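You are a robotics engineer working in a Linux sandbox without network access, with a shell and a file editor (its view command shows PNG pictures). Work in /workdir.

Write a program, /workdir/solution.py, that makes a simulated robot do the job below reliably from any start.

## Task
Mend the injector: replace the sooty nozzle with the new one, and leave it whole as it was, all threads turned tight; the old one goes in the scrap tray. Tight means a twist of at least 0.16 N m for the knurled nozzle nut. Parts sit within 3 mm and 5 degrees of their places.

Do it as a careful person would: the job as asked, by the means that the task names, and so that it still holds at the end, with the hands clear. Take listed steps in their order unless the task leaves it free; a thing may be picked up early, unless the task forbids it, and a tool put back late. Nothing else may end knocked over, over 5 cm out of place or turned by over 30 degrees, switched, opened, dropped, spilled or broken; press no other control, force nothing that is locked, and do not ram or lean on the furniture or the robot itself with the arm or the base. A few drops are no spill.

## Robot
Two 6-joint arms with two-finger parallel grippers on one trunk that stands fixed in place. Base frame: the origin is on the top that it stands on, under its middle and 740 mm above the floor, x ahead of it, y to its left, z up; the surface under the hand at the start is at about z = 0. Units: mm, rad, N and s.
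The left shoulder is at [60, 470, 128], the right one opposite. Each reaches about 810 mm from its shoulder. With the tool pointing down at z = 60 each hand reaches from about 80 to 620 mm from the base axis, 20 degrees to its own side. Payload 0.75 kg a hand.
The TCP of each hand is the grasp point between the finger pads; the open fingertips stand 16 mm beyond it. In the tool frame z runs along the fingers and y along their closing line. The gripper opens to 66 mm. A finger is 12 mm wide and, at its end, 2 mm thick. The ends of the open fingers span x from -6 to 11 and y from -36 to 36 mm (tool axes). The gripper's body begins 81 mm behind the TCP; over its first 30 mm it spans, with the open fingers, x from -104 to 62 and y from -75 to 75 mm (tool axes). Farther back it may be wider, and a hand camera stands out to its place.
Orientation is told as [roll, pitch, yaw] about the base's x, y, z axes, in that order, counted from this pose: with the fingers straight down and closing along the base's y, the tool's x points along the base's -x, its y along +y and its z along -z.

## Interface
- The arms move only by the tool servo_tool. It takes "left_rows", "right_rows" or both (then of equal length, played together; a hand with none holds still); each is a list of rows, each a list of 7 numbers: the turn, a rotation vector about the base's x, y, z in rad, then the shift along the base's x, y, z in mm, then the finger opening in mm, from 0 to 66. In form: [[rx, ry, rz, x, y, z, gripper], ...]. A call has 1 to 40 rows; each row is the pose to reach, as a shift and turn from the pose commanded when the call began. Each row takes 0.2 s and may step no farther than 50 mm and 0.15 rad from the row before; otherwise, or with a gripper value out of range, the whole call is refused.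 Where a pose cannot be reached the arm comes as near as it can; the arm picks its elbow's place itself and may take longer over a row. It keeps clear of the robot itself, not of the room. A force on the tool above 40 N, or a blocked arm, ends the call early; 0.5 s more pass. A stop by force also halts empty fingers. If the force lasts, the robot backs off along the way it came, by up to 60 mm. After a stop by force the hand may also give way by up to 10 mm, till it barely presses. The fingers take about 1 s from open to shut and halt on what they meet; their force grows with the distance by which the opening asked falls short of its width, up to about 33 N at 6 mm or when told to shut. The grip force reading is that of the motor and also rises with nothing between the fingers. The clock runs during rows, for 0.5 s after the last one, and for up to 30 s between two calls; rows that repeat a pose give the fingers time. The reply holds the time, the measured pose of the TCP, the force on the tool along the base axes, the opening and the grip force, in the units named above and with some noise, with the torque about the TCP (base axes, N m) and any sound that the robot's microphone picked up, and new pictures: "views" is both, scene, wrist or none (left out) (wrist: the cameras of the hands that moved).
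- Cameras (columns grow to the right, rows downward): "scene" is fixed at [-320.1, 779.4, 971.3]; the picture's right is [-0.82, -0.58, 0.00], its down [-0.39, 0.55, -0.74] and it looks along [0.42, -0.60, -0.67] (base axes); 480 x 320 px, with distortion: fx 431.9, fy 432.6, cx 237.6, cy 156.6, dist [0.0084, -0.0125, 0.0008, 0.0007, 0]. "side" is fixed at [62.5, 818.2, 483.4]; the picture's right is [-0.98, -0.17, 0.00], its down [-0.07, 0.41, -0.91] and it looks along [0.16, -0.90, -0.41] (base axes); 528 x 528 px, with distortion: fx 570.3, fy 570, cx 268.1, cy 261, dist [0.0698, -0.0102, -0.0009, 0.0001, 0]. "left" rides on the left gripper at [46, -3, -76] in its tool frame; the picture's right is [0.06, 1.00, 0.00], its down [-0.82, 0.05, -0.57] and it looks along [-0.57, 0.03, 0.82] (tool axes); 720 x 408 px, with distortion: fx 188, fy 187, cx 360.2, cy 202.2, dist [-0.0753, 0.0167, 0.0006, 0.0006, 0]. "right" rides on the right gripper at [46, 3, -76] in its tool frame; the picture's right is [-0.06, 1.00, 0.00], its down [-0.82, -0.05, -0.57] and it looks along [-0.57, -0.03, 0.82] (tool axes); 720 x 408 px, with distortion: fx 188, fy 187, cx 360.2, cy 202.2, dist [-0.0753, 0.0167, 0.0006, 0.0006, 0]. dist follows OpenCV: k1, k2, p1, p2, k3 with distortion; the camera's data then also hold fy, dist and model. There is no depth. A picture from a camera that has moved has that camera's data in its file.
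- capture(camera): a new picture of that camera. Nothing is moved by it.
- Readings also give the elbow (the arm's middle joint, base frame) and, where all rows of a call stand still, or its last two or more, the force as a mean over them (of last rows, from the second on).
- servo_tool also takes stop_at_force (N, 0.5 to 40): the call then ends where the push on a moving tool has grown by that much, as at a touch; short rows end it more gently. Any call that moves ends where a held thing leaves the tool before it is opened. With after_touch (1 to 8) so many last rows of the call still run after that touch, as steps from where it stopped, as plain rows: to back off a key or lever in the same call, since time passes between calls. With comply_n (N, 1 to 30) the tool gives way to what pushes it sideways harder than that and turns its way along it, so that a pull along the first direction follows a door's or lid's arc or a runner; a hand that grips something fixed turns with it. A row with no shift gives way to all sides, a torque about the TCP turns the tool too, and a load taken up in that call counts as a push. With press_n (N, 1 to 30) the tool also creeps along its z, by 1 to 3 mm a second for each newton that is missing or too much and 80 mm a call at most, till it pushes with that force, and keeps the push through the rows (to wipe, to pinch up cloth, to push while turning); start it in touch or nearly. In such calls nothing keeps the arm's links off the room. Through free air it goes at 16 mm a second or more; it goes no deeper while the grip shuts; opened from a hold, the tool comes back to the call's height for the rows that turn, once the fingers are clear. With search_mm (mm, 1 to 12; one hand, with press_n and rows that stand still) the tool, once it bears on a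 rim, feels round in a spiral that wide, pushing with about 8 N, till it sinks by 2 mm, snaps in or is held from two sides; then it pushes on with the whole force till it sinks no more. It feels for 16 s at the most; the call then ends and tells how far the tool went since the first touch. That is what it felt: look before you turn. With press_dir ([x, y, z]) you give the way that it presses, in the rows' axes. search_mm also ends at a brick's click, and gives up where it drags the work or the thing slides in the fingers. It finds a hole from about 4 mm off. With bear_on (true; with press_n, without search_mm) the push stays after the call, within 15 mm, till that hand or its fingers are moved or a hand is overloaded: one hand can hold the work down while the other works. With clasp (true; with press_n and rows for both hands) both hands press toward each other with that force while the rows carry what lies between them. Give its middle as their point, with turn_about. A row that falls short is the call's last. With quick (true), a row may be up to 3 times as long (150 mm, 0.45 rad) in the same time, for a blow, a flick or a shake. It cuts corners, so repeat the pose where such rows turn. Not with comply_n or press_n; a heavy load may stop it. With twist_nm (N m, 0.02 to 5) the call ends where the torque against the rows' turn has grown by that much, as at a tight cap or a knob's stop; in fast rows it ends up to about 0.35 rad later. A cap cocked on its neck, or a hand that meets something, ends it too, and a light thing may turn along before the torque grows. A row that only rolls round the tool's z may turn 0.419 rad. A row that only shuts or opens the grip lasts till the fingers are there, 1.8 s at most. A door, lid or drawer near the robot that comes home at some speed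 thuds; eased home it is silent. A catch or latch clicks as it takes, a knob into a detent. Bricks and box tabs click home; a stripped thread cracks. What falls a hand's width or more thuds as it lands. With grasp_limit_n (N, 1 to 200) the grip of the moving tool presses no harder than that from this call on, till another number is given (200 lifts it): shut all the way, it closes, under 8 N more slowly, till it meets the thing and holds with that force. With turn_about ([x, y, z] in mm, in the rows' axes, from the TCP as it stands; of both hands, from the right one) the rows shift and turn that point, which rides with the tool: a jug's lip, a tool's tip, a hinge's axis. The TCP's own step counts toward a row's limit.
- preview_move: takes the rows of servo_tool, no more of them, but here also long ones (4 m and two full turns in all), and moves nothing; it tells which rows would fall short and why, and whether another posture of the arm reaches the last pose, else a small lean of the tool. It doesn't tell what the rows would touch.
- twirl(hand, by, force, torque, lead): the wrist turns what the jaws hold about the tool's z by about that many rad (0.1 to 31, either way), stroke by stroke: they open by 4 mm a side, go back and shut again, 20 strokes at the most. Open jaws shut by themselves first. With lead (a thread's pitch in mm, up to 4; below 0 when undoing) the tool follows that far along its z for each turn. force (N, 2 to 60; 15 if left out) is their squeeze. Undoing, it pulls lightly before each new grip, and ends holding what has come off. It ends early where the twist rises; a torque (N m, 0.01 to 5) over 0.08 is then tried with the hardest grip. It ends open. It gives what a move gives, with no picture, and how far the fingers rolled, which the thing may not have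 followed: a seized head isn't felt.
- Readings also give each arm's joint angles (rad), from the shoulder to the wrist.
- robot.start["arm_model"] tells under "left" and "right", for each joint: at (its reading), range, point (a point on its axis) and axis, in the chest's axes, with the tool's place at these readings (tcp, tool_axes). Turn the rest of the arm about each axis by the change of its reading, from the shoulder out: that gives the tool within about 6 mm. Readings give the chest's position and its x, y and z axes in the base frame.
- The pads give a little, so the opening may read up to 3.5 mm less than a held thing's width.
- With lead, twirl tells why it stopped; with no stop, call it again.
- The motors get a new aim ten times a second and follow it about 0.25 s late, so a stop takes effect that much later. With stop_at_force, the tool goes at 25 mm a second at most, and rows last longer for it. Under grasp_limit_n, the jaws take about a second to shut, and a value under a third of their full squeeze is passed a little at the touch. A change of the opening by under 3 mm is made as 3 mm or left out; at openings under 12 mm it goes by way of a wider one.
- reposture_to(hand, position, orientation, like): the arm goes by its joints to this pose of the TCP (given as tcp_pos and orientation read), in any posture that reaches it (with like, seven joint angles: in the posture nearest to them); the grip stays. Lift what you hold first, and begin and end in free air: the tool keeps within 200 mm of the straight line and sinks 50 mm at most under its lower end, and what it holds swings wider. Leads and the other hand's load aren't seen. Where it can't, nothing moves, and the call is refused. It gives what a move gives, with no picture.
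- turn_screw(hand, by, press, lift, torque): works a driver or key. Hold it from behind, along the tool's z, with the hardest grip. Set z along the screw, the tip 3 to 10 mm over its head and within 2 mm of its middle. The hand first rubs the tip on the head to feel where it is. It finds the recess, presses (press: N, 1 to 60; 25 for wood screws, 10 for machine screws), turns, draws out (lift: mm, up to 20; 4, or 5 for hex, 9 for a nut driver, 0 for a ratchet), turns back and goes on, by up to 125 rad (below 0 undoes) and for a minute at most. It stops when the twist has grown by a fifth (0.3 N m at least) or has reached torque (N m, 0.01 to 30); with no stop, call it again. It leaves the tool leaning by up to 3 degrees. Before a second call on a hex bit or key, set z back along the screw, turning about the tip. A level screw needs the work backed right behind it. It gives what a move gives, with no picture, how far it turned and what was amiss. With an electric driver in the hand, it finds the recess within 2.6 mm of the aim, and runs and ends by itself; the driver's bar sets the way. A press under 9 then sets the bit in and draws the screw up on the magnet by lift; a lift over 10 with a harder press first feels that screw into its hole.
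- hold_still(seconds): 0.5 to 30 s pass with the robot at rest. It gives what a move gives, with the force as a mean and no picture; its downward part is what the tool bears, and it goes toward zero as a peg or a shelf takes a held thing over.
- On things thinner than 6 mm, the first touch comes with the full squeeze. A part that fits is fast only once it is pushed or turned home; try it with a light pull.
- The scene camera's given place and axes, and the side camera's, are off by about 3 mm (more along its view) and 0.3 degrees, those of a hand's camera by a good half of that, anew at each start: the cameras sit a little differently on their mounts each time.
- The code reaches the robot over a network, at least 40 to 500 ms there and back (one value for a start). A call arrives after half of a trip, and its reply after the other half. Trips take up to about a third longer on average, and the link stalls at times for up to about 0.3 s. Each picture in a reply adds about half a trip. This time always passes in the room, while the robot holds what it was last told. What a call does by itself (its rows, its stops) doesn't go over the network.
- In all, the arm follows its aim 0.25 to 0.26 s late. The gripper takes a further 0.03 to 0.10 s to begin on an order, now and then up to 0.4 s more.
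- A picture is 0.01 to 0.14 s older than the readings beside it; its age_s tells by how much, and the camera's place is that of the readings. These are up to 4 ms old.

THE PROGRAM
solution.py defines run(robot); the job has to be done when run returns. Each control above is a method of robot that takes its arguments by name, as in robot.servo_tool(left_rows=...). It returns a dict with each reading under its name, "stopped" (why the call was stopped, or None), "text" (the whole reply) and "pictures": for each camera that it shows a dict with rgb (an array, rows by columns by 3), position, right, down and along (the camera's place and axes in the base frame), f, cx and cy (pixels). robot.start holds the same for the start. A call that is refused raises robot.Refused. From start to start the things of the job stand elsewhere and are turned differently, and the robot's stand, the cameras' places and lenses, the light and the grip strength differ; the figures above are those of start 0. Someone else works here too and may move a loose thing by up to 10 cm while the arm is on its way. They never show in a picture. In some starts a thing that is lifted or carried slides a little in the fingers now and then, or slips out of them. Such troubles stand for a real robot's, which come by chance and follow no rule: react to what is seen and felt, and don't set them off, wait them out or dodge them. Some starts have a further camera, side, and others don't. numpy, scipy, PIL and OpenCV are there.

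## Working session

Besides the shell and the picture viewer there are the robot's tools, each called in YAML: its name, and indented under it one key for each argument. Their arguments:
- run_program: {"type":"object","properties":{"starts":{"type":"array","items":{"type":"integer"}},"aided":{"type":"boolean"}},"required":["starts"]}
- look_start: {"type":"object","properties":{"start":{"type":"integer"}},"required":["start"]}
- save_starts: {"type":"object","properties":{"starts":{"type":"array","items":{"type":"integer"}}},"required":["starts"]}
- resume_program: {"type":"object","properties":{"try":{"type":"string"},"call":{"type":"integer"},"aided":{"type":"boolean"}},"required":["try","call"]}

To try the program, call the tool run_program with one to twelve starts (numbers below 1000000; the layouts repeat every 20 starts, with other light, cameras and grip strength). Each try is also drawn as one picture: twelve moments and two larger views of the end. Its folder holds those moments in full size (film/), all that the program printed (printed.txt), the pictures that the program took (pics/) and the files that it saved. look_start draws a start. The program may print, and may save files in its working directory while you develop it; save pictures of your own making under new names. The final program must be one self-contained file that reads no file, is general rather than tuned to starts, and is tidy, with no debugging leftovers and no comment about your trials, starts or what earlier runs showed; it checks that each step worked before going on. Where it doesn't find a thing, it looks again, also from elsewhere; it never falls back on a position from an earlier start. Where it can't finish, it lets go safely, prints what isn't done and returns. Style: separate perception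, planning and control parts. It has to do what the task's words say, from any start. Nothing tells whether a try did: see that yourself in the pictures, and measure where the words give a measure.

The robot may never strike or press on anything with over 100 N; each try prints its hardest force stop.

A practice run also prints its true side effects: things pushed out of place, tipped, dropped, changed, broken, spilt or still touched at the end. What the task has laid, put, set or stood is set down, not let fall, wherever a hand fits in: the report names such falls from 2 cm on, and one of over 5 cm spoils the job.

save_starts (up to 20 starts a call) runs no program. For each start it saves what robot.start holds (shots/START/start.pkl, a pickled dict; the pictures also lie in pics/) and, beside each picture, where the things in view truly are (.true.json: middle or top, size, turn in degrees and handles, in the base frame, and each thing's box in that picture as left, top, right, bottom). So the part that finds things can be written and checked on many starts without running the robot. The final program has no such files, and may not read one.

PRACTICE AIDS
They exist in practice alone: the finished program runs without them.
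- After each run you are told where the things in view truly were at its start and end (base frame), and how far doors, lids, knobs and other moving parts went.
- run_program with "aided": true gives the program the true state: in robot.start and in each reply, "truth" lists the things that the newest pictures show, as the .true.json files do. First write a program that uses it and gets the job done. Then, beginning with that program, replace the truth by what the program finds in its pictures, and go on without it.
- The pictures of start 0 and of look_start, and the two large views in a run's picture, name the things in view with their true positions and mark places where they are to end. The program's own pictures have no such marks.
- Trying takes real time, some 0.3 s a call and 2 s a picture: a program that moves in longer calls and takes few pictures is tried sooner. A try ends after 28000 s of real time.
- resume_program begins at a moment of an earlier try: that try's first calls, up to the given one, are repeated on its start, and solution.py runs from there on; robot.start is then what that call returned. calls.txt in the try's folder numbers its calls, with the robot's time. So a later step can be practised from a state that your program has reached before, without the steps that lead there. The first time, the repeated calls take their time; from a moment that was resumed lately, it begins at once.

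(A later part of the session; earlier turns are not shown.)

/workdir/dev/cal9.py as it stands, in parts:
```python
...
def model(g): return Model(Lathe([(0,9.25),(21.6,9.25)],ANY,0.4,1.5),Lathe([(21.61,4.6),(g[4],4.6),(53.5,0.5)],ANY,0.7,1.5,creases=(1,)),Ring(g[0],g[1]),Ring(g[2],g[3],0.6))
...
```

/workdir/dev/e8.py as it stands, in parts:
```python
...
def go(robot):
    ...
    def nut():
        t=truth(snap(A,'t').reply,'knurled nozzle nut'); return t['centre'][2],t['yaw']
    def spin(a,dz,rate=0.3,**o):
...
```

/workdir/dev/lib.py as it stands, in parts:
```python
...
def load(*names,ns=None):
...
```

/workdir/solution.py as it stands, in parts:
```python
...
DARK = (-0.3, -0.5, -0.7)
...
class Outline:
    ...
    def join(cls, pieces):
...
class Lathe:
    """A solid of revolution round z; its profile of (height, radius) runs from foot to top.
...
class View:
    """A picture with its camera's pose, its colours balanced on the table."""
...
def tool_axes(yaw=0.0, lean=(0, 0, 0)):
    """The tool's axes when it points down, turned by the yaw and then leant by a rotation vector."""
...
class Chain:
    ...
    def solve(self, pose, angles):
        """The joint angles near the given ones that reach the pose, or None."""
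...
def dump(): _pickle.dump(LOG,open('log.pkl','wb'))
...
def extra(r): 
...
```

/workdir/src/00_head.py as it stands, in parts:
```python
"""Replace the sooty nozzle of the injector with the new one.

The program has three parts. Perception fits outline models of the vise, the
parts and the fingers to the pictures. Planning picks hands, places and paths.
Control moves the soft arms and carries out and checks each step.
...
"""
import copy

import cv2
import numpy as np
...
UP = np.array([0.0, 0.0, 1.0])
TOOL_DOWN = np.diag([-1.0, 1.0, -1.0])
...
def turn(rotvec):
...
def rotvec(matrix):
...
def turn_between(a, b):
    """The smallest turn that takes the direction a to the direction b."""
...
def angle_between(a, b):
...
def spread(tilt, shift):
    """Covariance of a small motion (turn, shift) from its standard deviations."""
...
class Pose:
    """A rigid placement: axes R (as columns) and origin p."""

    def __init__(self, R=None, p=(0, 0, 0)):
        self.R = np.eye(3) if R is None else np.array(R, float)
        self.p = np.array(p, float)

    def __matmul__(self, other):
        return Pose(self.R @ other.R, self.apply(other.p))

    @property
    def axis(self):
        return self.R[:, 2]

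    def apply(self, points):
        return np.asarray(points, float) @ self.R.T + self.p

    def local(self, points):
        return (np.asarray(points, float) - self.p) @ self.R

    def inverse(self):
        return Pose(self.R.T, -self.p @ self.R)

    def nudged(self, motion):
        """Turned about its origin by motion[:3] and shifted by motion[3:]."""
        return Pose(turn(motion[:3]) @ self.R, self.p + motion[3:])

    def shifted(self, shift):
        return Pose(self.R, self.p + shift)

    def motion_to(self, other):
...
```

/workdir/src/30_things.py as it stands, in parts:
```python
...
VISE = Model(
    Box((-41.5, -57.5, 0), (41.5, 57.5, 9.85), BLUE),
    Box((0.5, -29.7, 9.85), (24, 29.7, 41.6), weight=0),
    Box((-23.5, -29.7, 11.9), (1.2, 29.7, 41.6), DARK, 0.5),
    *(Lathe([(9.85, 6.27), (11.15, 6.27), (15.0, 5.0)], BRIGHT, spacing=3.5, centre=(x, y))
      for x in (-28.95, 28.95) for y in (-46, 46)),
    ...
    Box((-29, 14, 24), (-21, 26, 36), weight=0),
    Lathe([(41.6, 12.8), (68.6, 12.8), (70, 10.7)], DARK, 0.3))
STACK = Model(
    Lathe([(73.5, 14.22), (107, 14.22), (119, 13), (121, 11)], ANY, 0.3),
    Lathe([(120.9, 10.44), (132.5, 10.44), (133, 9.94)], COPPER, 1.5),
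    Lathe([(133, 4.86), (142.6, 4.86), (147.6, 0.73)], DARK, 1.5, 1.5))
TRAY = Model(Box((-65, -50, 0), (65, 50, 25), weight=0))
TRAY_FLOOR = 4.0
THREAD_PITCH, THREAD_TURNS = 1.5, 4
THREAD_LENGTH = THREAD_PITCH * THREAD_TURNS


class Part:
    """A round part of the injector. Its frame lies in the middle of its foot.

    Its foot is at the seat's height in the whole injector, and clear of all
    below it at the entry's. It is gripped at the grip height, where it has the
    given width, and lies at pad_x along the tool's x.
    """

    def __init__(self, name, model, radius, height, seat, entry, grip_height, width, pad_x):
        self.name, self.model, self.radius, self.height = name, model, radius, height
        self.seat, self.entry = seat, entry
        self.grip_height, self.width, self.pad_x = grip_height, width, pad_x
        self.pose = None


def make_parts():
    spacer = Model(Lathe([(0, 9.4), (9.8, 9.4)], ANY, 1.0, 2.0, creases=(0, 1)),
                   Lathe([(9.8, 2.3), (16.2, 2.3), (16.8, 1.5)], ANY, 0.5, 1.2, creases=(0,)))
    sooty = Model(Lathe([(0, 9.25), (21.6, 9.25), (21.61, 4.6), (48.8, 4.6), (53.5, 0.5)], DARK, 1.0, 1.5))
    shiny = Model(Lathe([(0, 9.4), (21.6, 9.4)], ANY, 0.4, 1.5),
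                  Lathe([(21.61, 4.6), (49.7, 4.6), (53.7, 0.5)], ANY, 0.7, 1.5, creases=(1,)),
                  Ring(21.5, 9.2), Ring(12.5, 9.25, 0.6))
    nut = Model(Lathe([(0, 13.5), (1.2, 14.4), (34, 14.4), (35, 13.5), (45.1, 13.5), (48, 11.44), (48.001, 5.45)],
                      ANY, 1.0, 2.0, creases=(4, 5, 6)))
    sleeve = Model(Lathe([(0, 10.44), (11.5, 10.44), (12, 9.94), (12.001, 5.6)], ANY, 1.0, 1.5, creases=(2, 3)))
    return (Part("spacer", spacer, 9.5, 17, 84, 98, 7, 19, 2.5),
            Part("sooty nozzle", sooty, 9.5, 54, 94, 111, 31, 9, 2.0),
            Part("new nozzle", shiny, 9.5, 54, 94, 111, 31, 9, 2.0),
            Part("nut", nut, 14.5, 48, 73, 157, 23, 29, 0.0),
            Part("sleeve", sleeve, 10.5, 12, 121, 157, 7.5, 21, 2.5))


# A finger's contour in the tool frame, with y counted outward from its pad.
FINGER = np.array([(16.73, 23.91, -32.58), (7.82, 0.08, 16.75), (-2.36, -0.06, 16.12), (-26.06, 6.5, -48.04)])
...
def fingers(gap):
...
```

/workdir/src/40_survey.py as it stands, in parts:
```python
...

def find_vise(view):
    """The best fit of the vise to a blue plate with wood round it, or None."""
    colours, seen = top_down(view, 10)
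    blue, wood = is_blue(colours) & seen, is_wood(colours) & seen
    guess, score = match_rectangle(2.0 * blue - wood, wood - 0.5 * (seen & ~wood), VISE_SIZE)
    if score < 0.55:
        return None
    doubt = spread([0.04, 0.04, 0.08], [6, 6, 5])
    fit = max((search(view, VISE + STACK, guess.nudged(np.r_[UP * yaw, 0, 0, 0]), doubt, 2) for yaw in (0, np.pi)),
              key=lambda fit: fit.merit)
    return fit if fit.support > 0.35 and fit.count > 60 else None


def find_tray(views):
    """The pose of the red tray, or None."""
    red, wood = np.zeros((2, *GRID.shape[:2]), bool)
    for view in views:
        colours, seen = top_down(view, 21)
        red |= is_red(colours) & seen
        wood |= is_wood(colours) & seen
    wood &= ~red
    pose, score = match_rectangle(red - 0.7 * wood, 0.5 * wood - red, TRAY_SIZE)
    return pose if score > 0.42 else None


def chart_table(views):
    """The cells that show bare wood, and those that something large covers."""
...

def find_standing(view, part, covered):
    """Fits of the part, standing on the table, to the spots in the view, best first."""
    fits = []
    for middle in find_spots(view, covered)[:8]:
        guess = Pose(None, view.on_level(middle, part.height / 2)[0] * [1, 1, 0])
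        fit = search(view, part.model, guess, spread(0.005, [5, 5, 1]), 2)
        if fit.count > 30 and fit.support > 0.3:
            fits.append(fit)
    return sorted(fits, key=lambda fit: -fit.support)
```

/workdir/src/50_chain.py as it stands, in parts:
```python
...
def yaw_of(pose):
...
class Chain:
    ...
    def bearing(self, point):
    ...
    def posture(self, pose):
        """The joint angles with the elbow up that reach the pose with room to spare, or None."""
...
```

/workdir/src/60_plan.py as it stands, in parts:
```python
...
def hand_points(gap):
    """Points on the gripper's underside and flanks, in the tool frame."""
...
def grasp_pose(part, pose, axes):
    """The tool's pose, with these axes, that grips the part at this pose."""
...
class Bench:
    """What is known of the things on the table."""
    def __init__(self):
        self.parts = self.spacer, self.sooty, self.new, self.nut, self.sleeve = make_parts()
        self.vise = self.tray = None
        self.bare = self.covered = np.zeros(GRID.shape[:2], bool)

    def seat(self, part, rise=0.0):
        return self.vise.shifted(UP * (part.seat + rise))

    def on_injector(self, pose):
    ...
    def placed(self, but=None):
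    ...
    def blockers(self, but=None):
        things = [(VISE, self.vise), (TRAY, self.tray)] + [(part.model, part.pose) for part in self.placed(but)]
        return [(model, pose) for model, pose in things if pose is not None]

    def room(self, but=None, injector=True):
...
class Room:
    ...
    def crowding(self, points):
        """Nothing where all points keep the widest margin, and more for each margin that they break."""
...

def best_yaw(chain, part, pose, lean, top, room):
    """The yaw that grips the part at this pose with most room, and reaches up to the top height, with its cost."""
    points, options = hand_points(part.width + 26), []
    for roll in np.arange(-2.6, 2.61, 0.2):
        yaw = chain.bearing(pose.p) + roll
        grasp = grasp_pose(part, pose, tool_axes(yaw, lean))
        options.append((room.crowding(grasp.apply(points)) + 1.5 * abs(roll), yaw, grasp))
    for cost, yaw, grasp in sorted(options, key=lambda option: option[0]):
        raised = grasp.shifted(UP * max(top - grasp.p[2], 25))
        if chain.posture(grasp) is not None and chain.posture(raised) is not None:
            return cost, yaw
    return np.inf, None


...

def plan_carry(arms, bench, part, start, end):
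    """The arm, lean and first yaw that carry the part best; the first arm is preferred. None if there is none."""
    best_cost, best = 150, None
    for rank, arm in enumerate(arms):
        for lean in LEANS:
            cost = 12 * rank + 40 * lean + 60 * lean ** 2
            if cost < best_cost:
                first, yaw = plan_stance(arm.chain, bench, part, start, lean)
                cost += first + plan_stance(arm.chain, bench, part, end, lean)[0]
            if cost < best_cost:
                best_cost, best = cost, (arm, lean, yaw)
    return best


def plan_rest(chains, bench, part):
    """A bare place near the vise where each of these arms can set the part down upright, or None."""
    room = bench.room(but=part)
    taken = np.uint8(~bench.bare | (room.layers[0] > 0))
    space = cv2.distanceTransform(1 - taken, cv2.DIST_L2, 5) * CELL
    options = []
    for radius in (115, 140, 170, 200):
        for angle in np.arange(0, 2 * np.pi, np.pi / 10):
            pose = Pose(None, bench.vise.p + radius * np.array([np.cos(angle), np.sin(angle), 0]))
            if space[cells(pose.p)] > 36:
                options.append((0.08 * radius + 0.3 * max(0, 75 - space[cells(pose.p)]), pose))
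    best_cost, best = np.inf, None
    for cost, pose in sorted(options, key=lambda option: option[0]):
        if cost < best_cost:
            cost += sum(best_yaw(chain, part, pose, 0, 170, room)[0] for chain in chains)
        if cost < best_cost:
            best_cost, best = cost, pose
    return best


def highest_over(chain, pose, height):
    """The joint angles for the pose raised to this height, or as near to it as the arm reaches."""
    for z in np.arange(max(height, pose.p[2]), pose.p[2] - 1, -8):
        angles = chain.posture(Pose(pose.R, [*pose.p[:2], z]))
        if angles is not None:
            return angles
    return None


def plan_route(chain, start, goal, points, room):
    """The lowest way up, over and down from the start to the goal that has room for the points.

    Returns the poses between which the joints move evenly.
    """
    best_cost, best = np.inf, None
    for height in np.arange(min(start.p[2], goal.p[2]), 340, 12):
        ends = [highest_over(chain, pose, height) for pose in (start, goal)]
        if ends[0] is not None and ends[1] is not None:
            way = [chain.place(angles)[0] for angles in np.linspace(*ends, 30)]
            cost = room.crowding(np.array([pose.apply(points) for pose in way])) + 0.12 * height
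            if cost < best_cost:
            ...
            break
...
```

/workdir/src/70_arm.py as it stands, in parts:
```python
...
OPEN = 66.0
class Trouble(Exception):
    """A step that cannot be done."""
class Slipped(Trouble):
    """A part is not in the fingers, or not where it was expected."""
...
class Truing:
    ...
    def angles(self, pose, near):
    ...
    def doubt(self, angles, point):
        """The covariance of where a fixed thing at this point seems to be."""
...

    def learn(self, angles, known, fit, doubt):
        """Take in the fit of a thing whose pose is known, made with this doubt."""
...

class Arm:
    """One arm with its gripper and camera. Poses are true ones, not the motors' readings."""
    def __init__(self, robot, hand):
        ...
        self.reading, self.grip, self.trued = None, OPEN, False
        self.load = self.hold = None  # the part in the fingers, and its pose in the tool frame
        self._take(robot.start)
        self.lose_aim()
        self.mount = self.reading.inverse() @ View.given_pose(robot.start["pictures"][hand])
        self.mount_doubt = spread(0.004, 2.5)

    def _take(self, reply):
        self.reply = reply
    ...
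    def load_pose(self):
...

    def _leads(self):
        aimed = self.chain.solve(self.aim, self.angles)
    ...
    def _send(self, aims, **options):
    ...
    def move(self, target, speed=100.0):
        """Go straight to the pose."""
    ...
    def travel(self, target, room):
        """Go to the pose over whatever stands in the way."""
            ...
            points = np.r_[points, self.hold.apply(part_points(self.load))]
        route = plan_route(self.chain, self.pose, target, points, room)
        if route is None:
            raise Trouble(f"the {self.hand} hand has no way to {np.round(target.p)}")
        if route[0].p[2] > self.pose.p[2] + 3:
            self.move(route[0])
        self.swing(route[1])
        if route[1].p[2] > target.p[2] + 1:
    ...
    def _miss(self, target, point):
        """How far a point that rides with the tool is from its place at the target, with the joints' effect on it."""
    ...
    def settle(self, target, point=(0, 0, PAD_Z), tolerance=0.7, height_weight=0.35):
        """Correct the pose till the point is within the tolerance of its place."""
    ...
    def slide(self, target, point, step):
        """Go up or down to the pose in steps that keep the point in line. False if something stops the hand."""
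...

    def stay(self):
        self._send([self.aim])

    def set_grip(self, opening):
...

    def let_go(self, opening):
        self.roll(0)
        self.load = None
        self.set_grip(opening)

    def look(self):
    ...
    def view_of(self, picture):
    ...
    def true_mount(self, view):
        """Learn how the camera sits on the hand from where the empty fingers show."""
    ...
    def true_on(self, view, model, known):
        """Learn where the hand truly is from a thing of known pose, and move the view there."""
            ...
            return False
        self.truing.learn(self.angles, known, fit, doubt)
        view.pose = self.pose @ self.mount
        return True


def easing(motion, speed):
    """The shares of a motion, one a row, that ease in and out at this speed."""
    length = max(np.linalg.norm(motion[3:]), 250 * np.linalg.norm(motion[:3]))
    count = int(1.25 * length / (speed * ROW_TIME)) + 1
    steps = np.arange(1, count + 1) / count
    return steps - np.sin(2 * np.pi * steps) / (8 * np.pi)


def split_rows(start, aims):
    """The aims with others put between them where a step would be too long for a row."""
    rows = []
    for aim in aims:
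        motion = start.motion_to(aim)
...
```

```bash
cd /workdir && df -h . | tail -1 && rm -f dev/cal1.pkl && python3 - <<'E'
import re
p='src/30_things.py'; s=open(p).read()
s=s.replace('''    Lathe([(41.6, 12.8), (68.6, 12.8), (70, 10.7)], DARK, 0.3))
''','''    Lathe([(41.6, 12.8), (68.6, 12.8), (70, 10.7)], DARK, 0.3),
    Lathe([(71, 10.2), (82, 10.2)], weight=0))
''')
old=s[s.index('class Part:'):s.index('def make_parts')]
new='''class Part:
    """A round part of the injector. Its frame lies in the middle of its foot.

    Its foot is at the seat's height when it has been put on the injector. On
    its way there it is lined up at each of the stations; at the first it is
    clear of all below it. It is gripped at the grip height, where it has the
    given width, and lies at pad_x along the tool's x.
    """

    def __init__(self, name, model, radius, height, seat, stations, grip_height, width, pad_x):
        self.name, self.model, self.radius, self.height = name, model, radius, height
        self.seat, self.stations = seat, stations
        self.grip_height, self.width, self.pad_x = grip_height, width, pad_x
        self.opening = width + 24
        self.pose = None


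'''
s=s.replace(old,new)
old=s[s.index('    return (Part("spacer"'):s.index('# A finger')]
new='''    return (Part("spacer", spacer, 9.5, 17, 84, (100, 93), 7, 19, 2.5),
            Part("sooty nozzle", sooty, 9.5, 54, 94, (114, 105), 31, 9, 2.0),
            Part("new nozzle", shiny, 9.5, 54, 94, (114, 105), 31, 9, 2.0),
            Part("nut", nut, 14.5, 48, NUT_HOME + THREAD_LENGTH, (157, 126, 108), 23, 29, 0.0),
            Part("sleeve", sleeve, 10.5, 12, 121, (158, 150), 7.5, 21, 2.5))


'''
s=s.replace(old,new)
s=s.replace('THREAD_LENGTH = THREAD_PITCH * THREAD_TURNS\n','THREAD_LENGTH = THREAD_PITCH * THREAD_TURNS\nNUT_HOME = 73.0  # the height of the tight nut\'s foot\n')
open(p,'w').write(s)

p='src/60_plan.py'; s=open(p).read()
old=s[s.index('def best_yaw'):s.index('def plan_carry')]
new='''def best_yaw(chain, part, pose, lean, rise, room):
    """The cost and the yaw of the roomiest grip on the part at this pose from which the hand can rise so far."""
    points, options = hand_points(part.opening), []
    for roll in np.arange(-2.6, 2.61, 0.2):
        yaw = chain.bearing(pose.p) + roll
        grasp = grasp_pose(part, pose, tool_axes(yaw, lean))
        options.append((room.crowding(grasp.apply(points)) + 1.5 * abs(roll), yaw, grasp))
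    for cost, yaw, grasp in sorted(options, key=lambda option: option[0]):
        if chain.posture(grasp) is not None and chain.posture(grasp.shifted(UP * rise)) is not None:
            return cost, yaw
    return np.inf, None


def plan_stance(chain, bench, part, pose, lean):
    """The cost and the yaw of gripping or releasing the part at this pose with this lean."""
    room = bench.room(but=part, injector=not bench.on_injector(pose))
    return best_yaw(chain, part, pose, lean, bench.clearing(part, pose), room)


'''
s=s.replace(old,new)
s=s.replace('''    def seat(self, part, rise=0.0):
        return self.vise.shifted(UP * (part.seat + rise))
''','''    def seat(self, part):
        return self.vise.shifted(UP * part.seat)

    def clearing(self, part, pose):
        """How far the hand must rise from its grip on the part to be clear, with the part or without it."""
        over = part.height - part.grip_height + 22
        return max(over, part.stations[0] - pose.p[2]) if self.on_injector(pose) else max(over, 36)
''')
s=s.replace("best_yaw(chain, part, pose, 0, 170, room)","best_yaw(chain, part, pose, 0, 120, room)")
old=s[s.index('def plan_route'):]
new='''def plan_route(chain, angles, goal, points, room):
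    """The lowest way up, over and down from these joint angles to the goal that has room for the points.

    Returns the poses between which the joints move evenly, or None.
    """
    start, best_cost, best = chain.place(angles)[0], np.inf, None
    for height in np.arange(min(start.p[2], goal.p[2]), 340, 12):
        first, last = (highest_over(chain, pose, height) for pose in (start, goal))
        if last is None or 0.12 * height > best_cost:
            break
        way = [chain.place(between)[0] for between in np.linspace(angles if first is None else first, last, 30)]
        cost = room.crowding(np.array([pose.apply(points) for pose in way])) + 0.12 * height
        if cost < best_cost:
            best_cost, best = cost, (way[0], way[-1])
    return best


def plan_view(chain, point, lean):
    """A pose for looking down on the point from high up, drawn toward the shoulder as far as the reach demands."""
    axes = tool_axes(0, lean)
    for share in np.arange(0, 1, 0.02):
        x, y = point[:2] + share * (chain.shoulder[:2] - point[:2])
        pose = Pose(axes, [max(x - 10, 165), y, 405] - axes @ chain.wrist)
        if chain.posture(pose) is not None:
            return pose
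    return None
'''
s=s.replace(old,new)
s=s.replace('''    for z in np.arange(max(height, pose.p[2]), pose.p[2] - 1, -8):
''','''    for z in [*np.arange(height, pose.p[2], -8), pose.p[2]]:
''')
open(p,'w').write(s)

p='src/70_arm.py'; s=open(p).read()
s=s.replace('''        route = plan_route(self.chain, self.pose, target, points, room)
        if route is None:
            raise Trouble(f"the {self.hand} hand has no way to {np.round(target.p)}")
        if route[0].p[2] > self.pose.p[2] + 3:
            self.move(route[0])
''','''        route = plan_route(self.chain, self.chain.solve(self.pose, self.angles), target, points, room)
        if route is None:
            raise Trouble(f"the {self.hand} hand has no way to {np.round(target.p)}")
        if route[0].p[2] > self.pose.p[2] + 3:
            self.move(route[0])
''')
s=s.replace('''    @property
    def twist(self):''','''    @property
    def load_lean(self):
        """The lean of the tool at which its load is upright."""
        return float(np.arctan2(-self.hold.axis[0], -self.hold.axis[2]))

    def placing(self, goal, yaw):
        """The tool's pose with this yaw that brings its load to the goal."""
        axes = tool_axes(yaw, self.load_lean)
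        axes = turn_between(axes @ self.hold.axis, goal.axis) @ axes
        return Pose(axes, goal.p - axes @ self.hold.p)

    @property
    def twist(self):''')
s=s.replace('''        self.load = self.hold = None  # the part in the fingers, and its pose in the tool frame
''','''        self.load = None
        self.hold = self.first_hold = None  # the load's pose in the tool frame, now and when it was gripped
''')
s=s.replace('''    def let_go(self, opening):''','''    def grasp(self, part):
        """Shut the fingers on the part, which they draw to their middle."""
        hold = self.pose.inverse() @ part.pose
        axes = turn_between(hold.axis, hold.axis * [1, 0, 1]) @ hold.R
        self.hold = self.first_hold = Pose(axes, hold.apply(UP * part.grip_height) * [1, 0, 1] - axes[:, 2] * part.grip_height)
        self.load = part
        self.set_grip(0)

    def let_go(self, opening):''')
s=s.replace('''        self.mount_doubt = spread(0.004, 2.5)
''','''        self.mount_doubt = spread(0.004, 2.5)
        self.true_mount(self.view_of(robot.start["pictures"][hand]))
''')
s=s.replace('''        self.truing.learn(self.angles, known, fit, doubt)
        view.pose = self.pose @ self.mount
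        return True
''','''        self.truing.learn(self.angles, known, fit, doubt)
        view.pose = self.pose @ self.mount
        return True

    def true_hold(self, view):
        """Learn how the load lies in the fingers, where it can slide and tip between the pads."""
        part, pose = self.load, self.pose
        expected = pose @ self.first_hold
        along, closing = expected.axis, pose.R[:, 1]
        tipping = np.r_[closing, np.cross(closing, -along * part.grip_height)]
        modes = np.array([0.03 * tipping, 3.0 * np.r_[0, 0, 0, along], 0.8 * np.r_[0, 0, 0, np.cross(closing, along)]])
        fit = search(view, part.model, expected, modes.T @ modes + spread(0.008, 0.3))
        if fit.support > 0.3:
            self.hold = pose.inverse() @ fit.pose
        part.pose = self.load_pose
        return fit.support > 0.3
''')
open(p,'w').write(s)
E
cat > src/75_crew.py <<'E'


# --------------------------------------------------------------------------
# Control: looking round
# --------------------------------------------------------------------------

VIEW_LEANS = np.radians([0, -18, 18, 34])
VIEW_POINTS = np.array([(230.0, 0.0), (220.0, 170.0), (220.0, -170.0)])
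PARKING = np.array([250.0, 400.0, 320.0])


class Crew:
    """The two arms and their cameras. One works at a time while the other waits aside."""

    def __init__(self, robot, bench):
        self.robot, self.bench = robot, bench
        self.arms = [Arm(robot, hand) for hand in ("left", "right")]
        self.parked = []

    def nearest(self, point):
        return min(self.arms, key=lambda arm: np.linalg.norm(point[:2] - arm.chain.shoulder[:2]))

    def park(self, arm):
        if arm not in self.parked:
            place = PARKING * [1, np.sign(arm.chain.shoulder[1]), 1]
            arm.travel(Pose(TOOL_DOWN, place), self.bench.room())
            self.parked.append(arm)

    def clear_for(self, arm):
        self.park(*(other for other in self.arms if other is not arm))
        self.parked = [other for other in self.parked if other is not arm]

    def call(self, arm):
        """Make this arm the working one, and have it learn where it truly is."""
        self.clear_for(arm)
        if not arm.trued:
            self.overview(arm, self.bench.vise.p)
            arm.trued = True

    def look(self, arm):
        """A view from the hand, with the hand trued on the vise and its load found in the fingers."""
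        bench, view = self.bench, arm.look()
        if arm.load is None and arm.gap > OPEN - 3:
            arm.true_mount(view)
        if arm.load is not None:
            arm.load.pose = arm.load_pose
        if bench.whole:
            arm.true_on(view, VISE + STACK, bench.vise)
        else:
            view.blockers = bench.blockers(but=VISE)
            arm.true_on(view, VISE, bench.vise)
        if arm.load is not None:
            view.blockers = bench.blockers(but=arm.load.model)
            arm.true_hold(view)
        view.blockers = bench.blockers()
        return view

    def fixed_views(self, pictures=None):
        """Views from the cameras in the room: the given pictures, or new ones."""
        names = [name for name in ("scene", "side") if name in self.robot.start["pictures"]]
        return [View((pictures or self.robot.capture(camera=name)["pictures"])[name]) for name in names]

    def overview(self, arm, point):
        """Views of all round the point from high above."""
        views = []
        for lean in VIEW_LEANS:
            arm.grip = OPEN
            arm.travel(plan_view(arm.chain, point, lean), self.bench.room())
            views.append(self.look(arm))
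        return views

    def rounds(self, point):
        """Sets of views for a search: round the point first, then from elsewhere."""
        for centre in (point, *VIEW_POINTS):
            arm = self.nearest(centre)
            self.call(arm)
            yield self.overview(arm, centre) + self.fixed_views()

    def vise_sightings(self):
        """Fits of the vise to the first pictures, best first, and then to new ones from elsewhere."""
        pictures = self.robot.start["pictures"]
        views = self.fixed_views(pictures) + [arm.view_of(pictures[arm.hand]) for arm in self.arms]
        yield from sorted(filter(None, map(find_vise, views)), key=lambda fit: -fit.merit)
        for centre in VIEW_POINTS:
            arm = self.nearest(centre)
            self.clear_for(arm)
            arm.travel(plan_view(arm.chain, centre - [50, 0], 0).shifted(UP * 10), self.bench.room())
            yield from filter(None, map(find_vise, [arm.look(), *self.fixed_views()]))

    def find_vise(self):
        """Find the vise, and fix its place from close by with the hand that is to work at it."""
        for sighting in self.vise_sightings():
            arm = self.nearest(sighting.pose.p)
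            self.clear_for(arm)
            arm.travel(plan_view(arm.chain, sighting.pose.p - [20, 0, 0], 0), self.bench.room())
            view = arm.look()
            arm.true_mount(view)
            fit = find_vise(view)
            if fit is not None and fit.support > 0.55:
                self.bench.vise = arm.truing.level(arm.angles, fit.pose)
                self.arms.sort(key=lambda other: other is not arm)
                return
        raise Trouble("the injector was not found")

    def survey(self):
        """Find the injector, the tray, the free room and the new nozzle."""
        bench = self.bench
        self.find_vise()
        bench.assume_whole()
        views = self.overview(self.arms[0], bench.vise.p) + self.fixed_views()
        self.arms[0].trued = True
        self.find_tray(views)
        for view in views:
            view.blockers = bench.blockers()
        bench.bare, bench.covered = chart_table(views)
        self.find(bench.new, views)

    def find_tray(self, views=()):
        for views in itertools.chain([views], self.rounds(self.bench.vise.p)):
            for view in views:
                view.blockers = self.bench.blockers(but=TRAY)
            self.bench.tray = find_tray(views)
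            if self.bench.tray is not None:
                return
        raise Trouble("the scrap tray was not found")

    def find(self, part, views=()):
        """Search the table for the part."""
        bench = self.bench
        near, part.pose = (part.pose or bench.vise).p, None
        for views in itertools.chain([views], self.rounds(near)):
            for view in views:
                view.blockers = bench.blockers()
            part.pose = find_part(views, part, bench.covered)
            if part.pose is not None:
                return
        raise Trouble(f"the {part.name} was not found")

    def spot(self, arm, part, doubt, view=None):
        """Find the part close to where it is thought to be. Slipped is raised if it is not there."""
        view = view or self.look(arm)
        view.blockers = self.bench.blockers(but=part.model)
        fit = search(view, part.model, part.pose, spread(0.006, [doubt, doubt, 1.2]))
        if fit.support < 0.35:
            raise Slipped(f"the {part.name} is not in its place")
        part.pose = Pose(part.pose.R, fit.pose.p)
E
cat > src/80_job.py <<'E'


# --------------------------------------------------------------------------
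# Control: the job
# --------------------------------------------------------------------------

TRIES = 6
STROKE = 5.4
TIGHT = 0.22  # beyond the wrist's own friction


class Stuck(Trouble):
    """A part does not come off or go on."""


class Job:
    """The steps of the repair, each of which is checked before the next begins."""

    def __init__(self, robot):
        self.bench = Bench()
        self.crew = Crew(robot, self.bench)

    def steps(self):
        bench = self.bench
        return [("find the things", self.crew.survey),
                ("take the sleeve off", lambda: self.put_aside(bench.sleeve)),
                ("take the nut off", self.take_nut_off),
                ("put the sooty nozzle in the scrap tray", self.scrap),
                ("put the new nozzle on", lambda: self.put_on(bench.new)),
                ("put the nut on", lambda: self.put_on(bench.nut)),
                ("turn the nut tight", self.screw_nut),
                ("put the sleeve on", lambda: self.put_on(bench.sleeve)),
                ("take the hands away", self.withdraw)]

    def pick(self, arm, part, lean, yaw):
        bench, crew, axes = self.bench, self.crew, tool_axes(yaw, lean)
        rise = UP * bench.clearing(part, part.pose)
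        arm.grip = part.opening
        arm.travel(grasp_pose(part, part.pose, axes).shifted(rise), bench.room())
        crew.spot(arm, part, 4)
        arm.move(grasp_pose(part, part.pose, axes).shifted(UP * 6), 50)
        crew.spot(arm, part, 1.5)
        arm.move(grasp_pose(part, part.pose, axes), 30)
        arm.settle(grasp_pose(part, part.pose, axes))
        crew.spot(arm, part, 1.0)
        on_injector = bench.on_injector(part.pose)
        arm.grasp(part)
        bench.whole = False
        clear = Pose(axes, arm.pose.p + rise)
        if not on_injector:
            arm.move(clear, 50)
        elif not arm.slide(clear, arm.hold.p, 7):
            self.release(arm)
            raise Stuck(f"the {part.name} does not come off")
        crew.look(arm)

    def release(self, arm):
        part = arm.load
        part.pose = Pose(None, arm.load_pose.p)
        arm.let_go(part.opening)
        arm.move(arm.pose.shifted(UP * (part.height - part.grip_height + 22)), 50)

    def place(self, arm, goal):
        bench, crew, part = self.bench, self.crew, arm.load
        yaw = plan_stance(arm.chain, bench, part, goal, arm.load_lean)[1]
        if yaw is None:
            raise Trouble(f"the {part.name} cannot be brought to its place")
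        rises = [height - goal.p[2] for height in part.stations] if bench.on_injector(goal) else [32, 9]
        arm.travel(arm.placing(goal.shifted(UP * rises[0]), yaw), bench.room(but=part))
        for attempt in range(TRIES):
            for rise in rises:
                arm.move(arm.placing(goal.shifted(UP * rise), yaw), 30)
                crew.look(arm)
                arm.settle(arm.placing(goal.shifted(UP * rise), yaw), arm.hold.p)
            arm.slide(arm.placing(goal.shifted(UP * -3), yaw), arm.hold.p, 5)
            crew.look(arm)
            if arm.load_pose.p[2] < goal.p[2] + 2.5:
                self.release(arm)
                part.pose = Pose(None, np.r_[part.pose.p[:2], goal.p[2]])
                return
            rises = rises[-1:]
        raise Stuck(f"the {part.name} does not go into its place")

    def carry(self, part, find_goal):
        """Bring the part to the pose that the function gives, and see that it stands there."""
        for _ in range(TRIES):
            try:
                goal = find_goal()
                plan = plan_carry(self.crew.arms, self.bench, part, part.pose, goal)
                if plan is None:
                    raise Trouble(f"no hand can carry the {part.name}")
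                arm, lean, yaw = plan
                self.crew.call(arm)
                self.pick(arm, part, lean, yaw)
                self.place(arm, goal)
                self.crew.spot(arm, part, 1.5)
                return
            except Slipped:
                self.crew.find(part)
        raise Trouble(f"the {part.name} keeps getting away")

    def put_aside(self, part):
        def rest():
            pose = plan_rest([self.crew.arms[0].chain], self.bench, part)
            if pose is None:
                raise Trouble(f"there is no room for the {part.name}")
            return pose

        self.carry(part, rest)

    def scrap(self):
        self.carry(self.bench.sooty, lambda: Pose(None, self.bench.tray.apply(UP * TRAY_FLOOR)))

    def put_on(self, part):
        self.carry(part, lambda: self.bench.seat(part))

    def over_nut(self, yaw):
        return grasp_pose(self.bench.nut, self.bench.nut.pose, tool_axes(yaw))

    def reach_nut(self):
        """Set the open fingers round the nut, with the wrist's axis along the injector's."""
        bench, arm = self.bench, self.crew.arms[0]
        self.crew.call(arm)
        target = self.over_nut(arm.chain.bearing(bench.vise.p))
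        arm.grip = bench.nut.opening
        arm.travel(Pose(target.R, [*target.p[:2], 175]), bench.room())
        self.crew.look(arm)
        arm.move(target, 50)
        return arm

    def grip_nut(self, arm, way):
        """Wind the wrist back against the way of the turn and take the nut."""
        arm.roll(-way * STROKE / 2 - arm.angles[5], learn=True)
        self.crew.look(arm)
        arm.settle(self.over_nut(yaw_of(arm.pose)))
        arm.grasp(self.bench.nut)

    def follow_nut(self, angle):
        bench = self.bench
        height = bench.nut.pose.p[2] + angle * THREAD_PITCH / (2 * np.pi)
        bench.nut.pose = bench.vise.shifted(UP * np.clip(height, NUT_HOME, bench.nut.seat))

    def take_nut_off(self):
        nut = self.bench.nut
        for turns in (THREAD_TURNS + 0.25, 1.5, 1.5, THREAD_TURNS):
            arm = self.reach_nut()
            for _ in range(int(np.ceil(2 * np.pi * turns / STROKE))):
                self.grip_nut(arm, 1)
                arm.roll(STROKE, STROKE * THREAD_PITCH / (2 * np.pi))
                self.follow_nut(STROKE)
                arm.let_go(nut.width + 13)
            try:
                return self.put_aside(nut)
            except Stuck:
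                continue
        raise Trouble("the nut does not come off its thread")

    def screw_nut(self):
        bench, arm = self.bench, self.reach_nut()
        nut, free = bench.nut, []
        for _ in range(3 * THREAD_TURNS):
            self.grip_nut(arm, -1)
            arm.slide(arm.pose.shifted(UP * -2), arm.hold.p, 2) if not free else None
            arm.roll(-0.15)
            if len(free) < 3:
                free.append(arm.mean_twist())
            start = arm.angles[5]
            stopped = not arm.roll(0.15 - STROKE, -STROKE * THREAD_PITCH / (2 * np.pi), 0.3, twist_nm=TIGHT)
            self.follow_nut(arm.angles[5] - start)
            tight = nut.pose.p[2] < NUT_HOME + 0.5 and self.prove_tight(arm, np.median(free))
            arm.let_go(nut.width + 13)
            if tight:
                self.crew.spot(arm, nut, 0.5)
                return
        raise Trouble("the nut does not get tight")

    def prove_tight(self, arm, free):
        """Turn on in small steps till the twist holds at the mark."""
        for _ in range(12):
            if arm.angles[5] < -2.95:
                break
            arm.wring(-0.04)
            if arm.mean_twist() - free > TIGHT:
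                return True
        return False

    def withdraw(self):
        for arm in self.crew.arms:
            self.crew.park(arm)


def run(robot):
    job = Job(robot)
    steps = job.steps()
    for index, (_, step) in enumerate(steps):
        try:
            step()
        except (Trouble, robot.Refused) as trouble:
            print(f"Stopped: {trouble}. Not done: " + "; ".join(name for name, _ in steps[index:]) + ".")
            return
    print("The injector is mended.")
E
python3 - <<'E'
p='/workdir/src/60_plan.py'; s=open(p).read()
s=s.replace('''        self.vise = self.tray = None
''','''        self.vise = self.tray = None
        self.whole = False  # whether the injector is still as it was found
''')
s=s.replace('''    def seat(self, part):''','''    def assume_whole(self):
        self.whole = True
        for part in (self.spacer, self.sooty, self.sleeve):
            part.pose = self.seat(part)
        self.nut.pose = self.vise.shifted(UP * NUT_HOME)

    def seat(self, part):''')
s=s.replace('''        things = [(VISE, self.vise), (TRAY, self.tray)] + [(part.model, part.pose) for part in self.placed(but)]
        return [(model, pose) for model, pose in things if pose is not None]
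''','''        """The models of the known things with their poses, without the given model."""
        things = [(VISE, self.vise), (TRAY, self.tray)] + [(part.model, part.pose) for part in self.parts]
        return [(model, pose) for model, pose in things if pose is not None and model is not but]
''')
open(p,'w').write(s)
p='/workdir/src/70_arm.py'; s=open(p).read()
s=s.replace('''    def learn(self, angles, known, fit, doubt):''','''    def level(self, angles, seen):
        """The pose on the table that explains best why a thing that stands there seems to be at this pose."""
        yaw = np.arctan2(seen.R[1, 0], seen.R[0, 0])
        flat = Pose(turn(UP * yaw), seen.p * [1, 1, 0])
        free = spread([0, 0, 1], [300, 300, 0])
        return flat.nudged(free @ np.linalg.solve(free + self.doubt(angles, seen.p), flat.motion_to(seen)))

    def learn(self, angles, known, fit, doubt):''')
old=s[s.index('    @property\n    def twist'):s.index('    def _leads')]
s=s.replace(old,'')
s=s.replace('''    def stay(self):
        self._send([self.aim])
''','''    def wring(self, angle):
        """Command the wrist further round by the angle, however far it follows."""
        self._send([self.aim.nudged(np.r_[-self.aim.axis * angle, 0, 0, 0])] * 2)

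    def mean_twist(self):
        """The torque on the resting tool, anticlockwise from above."""
        return float(np.mean([-self.reading.axis @ self._send([self.aim])[self.hand + "_torque"] for _ in range(4)]))
''')
open(p,'w').write(s)
p='/workdir/src/00_head.py'; s=open(p).read()
s=s.replace('import copy\n','import copy\nimport itertools\n')
open(p,'w').write(s)
p='/workdir/src/40_survey.py'; s=open(p).read()
s+='''

def find_part(views, part, covered):
    """The pose at which the views show the part best, or None."""
    fits = [fit for view in views for fit in find_standing(view, part, covered)]
    fit = max(fits, key=lambda fit: fit.support, default=None)
    return None if fit is None or fit.support < 0.45 else Pose(None, fit.pose.p * [1, 1, 0])
'''
open(p,'w').write(s)
E
cat > dev/rec.py <<'E'


import pickle as _pickle, time as _time, traceback as _tb
np.set_printoptions(precision=1,suppress=True,linewidth=200)
LOG=[]; _S=dict(t=0,truth=None,calls=0,pics=0,job=None,depth=0)
_F=open('trace.txt','w')
def _p(*a): print('%5.0f c%-3d'%(_S['t'],_S['calls']),' '*_S['depth'],*a,file=_F,flush=True)
_NAMES={'sooty nozzle':'sooty nozzle','new nozzle':'new nozzle','nut':'knurled nozzle nut','sleeve':'copper sealing sleeve','spacer':'spacer'}
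def _truth(name):
    for t in _S['truth'] or []:
        if _NAMES.get(name,name) in t['name'] and 'centre' in t: return t
class _Robot:
    def __init__(s,r): s.r=r; s.start=r.start; s.Refused=r.Refused; _S['truth']=r.start.get('truth')
    def __getattr__(s,k):
        def f(*a,**kw):
            r=getattr(s.r,k)(*a,**kw); _S['calls']+=1; _S['t']=r.get('time_s',_S['t'])
            if k=='capture':
                _S['truth']=r.pop('truth',None); pic=r['pictures'][kw['camera']]; pic['_n']=(_S['calls'],kw['camera']); _S['pics']+=1
            if r.get('stopped'): _p('STOP',r['stopped'])
            for l in r.get('text','').split('\n'):
                if any(w in l for w in ('sound','thud','crack','click','short','heard')): _p('TEXT',l[:200])
            return r
        return f
_vi=View.__init__
def _init(s,picture,pose=None):
    _vi(s,picture,pose); s.n=picture.get('_n',(0,'scene' if s.rgb.shape[1]==480 else 'side' if s.rgb.shape[1]==528 else 'hand')); s.tool=None; s.meta={k:v for k,v in picture.items() if k!='rgb'}
View.__init__=_init
_mf=mask_fingers
def mask_fingers(view,tool,gap): view.tool=((view.pose.inverse()@tool).R,(view.pose.inverse()@tool).p,gap); _mf(view,tool,gap)
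def _mname(m):
    if m is VISE: return 'vise'
    if m is TRAY: return 'tray'
    for q in _S['job'].bench.parts if _S['job'] else []:
        if q.model is m: return q.name
    return 'fingers' if isinstance(m.shapes[0],Wire) else 'whole'
_search=search
def search(view,model,expected,covariance,tries=3,**kw):
    f=_search(view,model,expected,covariance,tries,**kw); n=_mname(model); T=lambda p:(p.R,p.p); who=_tb.extract_stack(limit=2)[0].name
    t=_truth(n)
    LOG.append(dict(n=view.n,meta=view.meta,cam=T(view.pose),tool=view.tool,blockers=[(_mname(m),T(p)) for m,p in view.blockers],model=n,expected=T(expected),cov=covariance,fit=T(f.pose),support=f.support,count=f.count,merit=f.merit,who=who,truth=_S['truth']))
    m=expected.motion_to(f.pose); s=''
    if t is not None and who in('spot','true_hold'):
        q=[q for q in _S['job'].bench.parts if q.name==n][0]
        s='foot %s err %s tilt %.1f/%d'%(f.pose.p,f.pose.apply(UP*q.height/2)-t['centre']-_S['off'],np.degrees(angle_between(f.pose.axis,UP)),t['tilt'])
    elif who in('spot','true_hold'): s='foot %s tilt %.1f'%(f.pose.p,np.degrees(angle_between(f.pose.axis,UP)))
    if who!='find_standing' and n!='fingers': _p('#%d'%(len(LOG)-1),who,n,'sup %.2f n %d d'%(f.support,f.count),m[3:],np.degrees(m[:3]),s)
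    return f
_S['off']=np.zeros(3)
def _short(a):
    if isinstance(a,Arm): return a.hand
    if isinstance(a,Part): return a.name
    if isinstance(a,Pose): return str(a.p)
    if isinstance(a,(float,int)): return '%.2f'%a
    if isinstance(a,(tuple,)): return '('+' '.join(map(_short,a))+')'
    if isinstance(a,(bool,type(None),str)): return str(a)
    return ''
def _wrap(cls,name,after=None,enter=True):
    f=getattr(cls,name)
    def g(s,*a,**k):
        if enter: _p('>',name,*map(_short,a)); _S['depth']+=1
        c=_S['calls']
        try: r=f(s,*a,**k)
        except Exception as e:
            if not getattr(e,'told',0): e.told=1; _p('!!',name,repr(e)); print('%.0f'%_S['t'],name,repr(e))
            raise
        finally: _S['depth']-=enter
        if after: _p('<',name,'%d calls'%(_S['calls']-c),_short(r),after(s,a,r))
        return r
    setattr(cls,name,g)
def _fix(s,a,r):
    t=None
    for x in s.robot.start.get('truth') or []:
        if x['name']=='knurled nozzle nut': t=x
    if t: _S['off']=(s.bench.vise.p-t['centre'])*[1,1,0]
    return s.bench.vise.p,'yaw %.1f'%np.degrees(rotvec(s.bench.vise.R)[2]),'off',_S['off']
def _arm(s,a,r):
    e=''
    if a and isinstance(a[0],Pose):
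        m=s._miss(a[0],np.array(a[1],float) if len(a)>1 and np.ndim(a[1]) else np.zeros(3))[0]; e='miss %s %s'%(m[3:],np.degrees(m[:3]))
    return 'p %s q6 %.2f %s F %s gap %.1f'%(s.pose.p,s.angles[5],e,s.reply[s.hand+'_force'],s.gap)
for n in ('pick','place','carry','release','take_nut_off','screw_nut','reach_nut','prove_tight','withdraw'):
    if hasattr(Job,n): _wrap(Job,n)
for n in ('survey','overview','park'): _wrap(Crew,n)
_wrap(Crew,'find_vise',_fix); _wrap(Crew,'find',lambda s,a,r:(a[0].pose.p,a[0].pose.axis,_truth(a[0].name) and _truth(a[0].name)['centre'])); _wrap(Crew,'find_tray',lambda s,a,r:s.bench.tray.p)
for n in ('travel','settle','slide','roll','grasp'): _wrap(Arm,n,_arm,False)
_wrap(Arm,'mean_twist',lambda s,a,r:'q6 %.3f'%s.angles[5],False)
_ji=Job.__init__
def _jinit(s,robot): _ji(s,robot); _S['job']=s
Job.__init__=_jinit
_run=run
def run(robot):
    t0=_time.process_time()
    try: _run(_Robot(robot))
    except Exception: print(_tb.format_exc()[-900:])
    finally:
        _pickle.dump(LOG,open('log.pkl','wb')); print('time %.0f calls %d pics %d cpu %.0f'%(_S['t'],_S['calls'],_S['pics'],_time.process_time()-t0))
E
cat > mk.sh <<'E'
#!/bin/bash
# usage: mk.sh [dev] [dev/extra.py]
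if [ -n "$1" ]; then cat src/*.py dev/rec.py $2 > solution.py; else cat src/*.py > solution.py; fi
python3 -m py_compile solution.py && wc -l solution.py
E
./mk.sh dev; python3 -m pyflakes solution.py 2>&1 | head; ls runs/016_start22/pics | head -12; head -8 runs/016_start22/calls.txt | cut -c1-150
```

```text
/dev/vda        252G  2.3G   79G   3% /
1822 solution.py
python3.13: No module named pyflakes
000_left.json
000_left.png
000_right.json
000_right.png
000_scene.json
000_scene.png
000_side.json
000_side.png
004_right.json
004_right.png
006_right.json
006_right.png
1 3.2 s servo_tool
2 5.8 s servo_tool
3 6.1 s capture
4 8.3 s servo_tool
5 8.6 s capture
6 11.0 s servo_tool
7 11.2 s capture
8 14.7 s servo_tool
```

```bash
cd /workdir && wc -l src/*.py dev/rec.py && cat > dev/undef.py <<'E'
import ast,sys,builtins
src=open(sys.argv[1] if len(sys.argv)>1 else '/workdir/solution.py').read(); t=ast.parse(src)
stored=set(dir(builtins)); loaded={}; defs=[]; attrs=set()
for n in ast.walk(t):
    if isinstance(n,ast.Name):
        if isinstance(n.ctx,ast.Load): loaded.setdefault(n.id,n.lineno)
        else: stored.add(n.id)
    elif isinstance(n,(ast.FunctionDef,ast.ClassDef)): stored.add(n.name); defs.append(n.name)
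    elif isinstance(n,ast.arg): stored.add(n.arg)
    elif isinstance(n,ast.alias): stored.add((n.asname or n.name).split('.')[0])
    elif isinstance(n,ast.ExceptHandler) and n.name: stored.add(n.name)
    elif isinstance(n,ast.Attribute) and isinstance(n.ctx,ast.Load): attrs.add(n.attr)
top=[x.id for n in t.body if isinstance(n,ast.Assign) for g in n.targets for x in ast.walk(g) if isinstance(x,ast.Name)]
print('undefined',{k:v for k,v in loaded.items() if k not in stored})
print('unused',[d for d in defs+top if d not in loaded and d not in attrs and not d.startswith('__')])
print('long',[i+1 for i,l in enumerate(src.split('\n')) if len(l)>120])
E
cat src/*.py > /tmp/s.py; python3 dev/undef.py /tmp/s.py
```

```text
   93 src/00_head.py
  212 src/10_shapes.py
  182 src/20_view.py
   92 src/30_things.py
  150 src/40_survey.py
   68 src/50_chain.py
  202 src/60_plan.py
  380 src/70_arm.py
  146 src/75_crew.py
  201 src/80_job.py
   96 dev/rec.py
 1822 total
undefined {}
unused ['angle_between', 'run']
long [345, 817, 818, 1085, 1312]
```

run_program:
  starts: [0]
  aided: true

```text
start 0: the program ran to its end; ended at 49 s after 33 calls; force stops 0; side effects: none; picture: runs/017_start0/film.png
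truly, at the start (base frame, mm): new nozzle middle [330.0, -35.0, 27.0], turned -24.0 degrees; copper sealing sleeve middle [275.0, 50.0, 127.0], turned -90.0 degrees; knurled nozzle nut middle [275.0, 50.0, 97.0], turned -90.0 degrees; sooty nozzle middle [275.0, 50.0, 121.0], turned -90.0 degrees; scrap top [203.0, 234.0, 4.0], turned -89.0 degrees; scrap tray middle [203.0, 234.0, 13.0], turned -89.0 degrees; leaflet middle [566.0, -75.0, 133.0], turned -100.0 degrees; pump vane middle [290.0, 593.0, 16.0], turned -90.0 degrees; drive gear middle [370.0, 614.0, 29.0], turned -90.0 degrees
truly, at the end (base frame, mm): new nozzle middle [330.0, -35.0, 27.0], turned -24.0 degrees; copper sealing sleeve middle [275.0, 50.0, 127.0], turned -90.0 degrees; knurled nozzle nut middle [275.0, 50.0, 97.0], turned -90.0 degrees; sooty nozzle middle [275.0, 50.0, 121.0], turned -90.0 degrees; scrap top [203.0, 234.0, 4.0], turned -89.0 degrees; scrap tray middle [203.0, 234.0, 13.0], turned -89.0 degrees; leaflet middle [566.0, -75.0, 133.0], turned -100.0 degrees
49 find_vise Trouble('the injector was not found')
Stopped: the injector was not found. Not done: find the things; take the sleeve off; take the nut off; put the sooty nozzle in the scrap tray; put the new nozzle on; put the nut on; turn the nut tight; put the sleeve on; take the hands away.
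time 49 calls 33 pics 18 cpu 10
```

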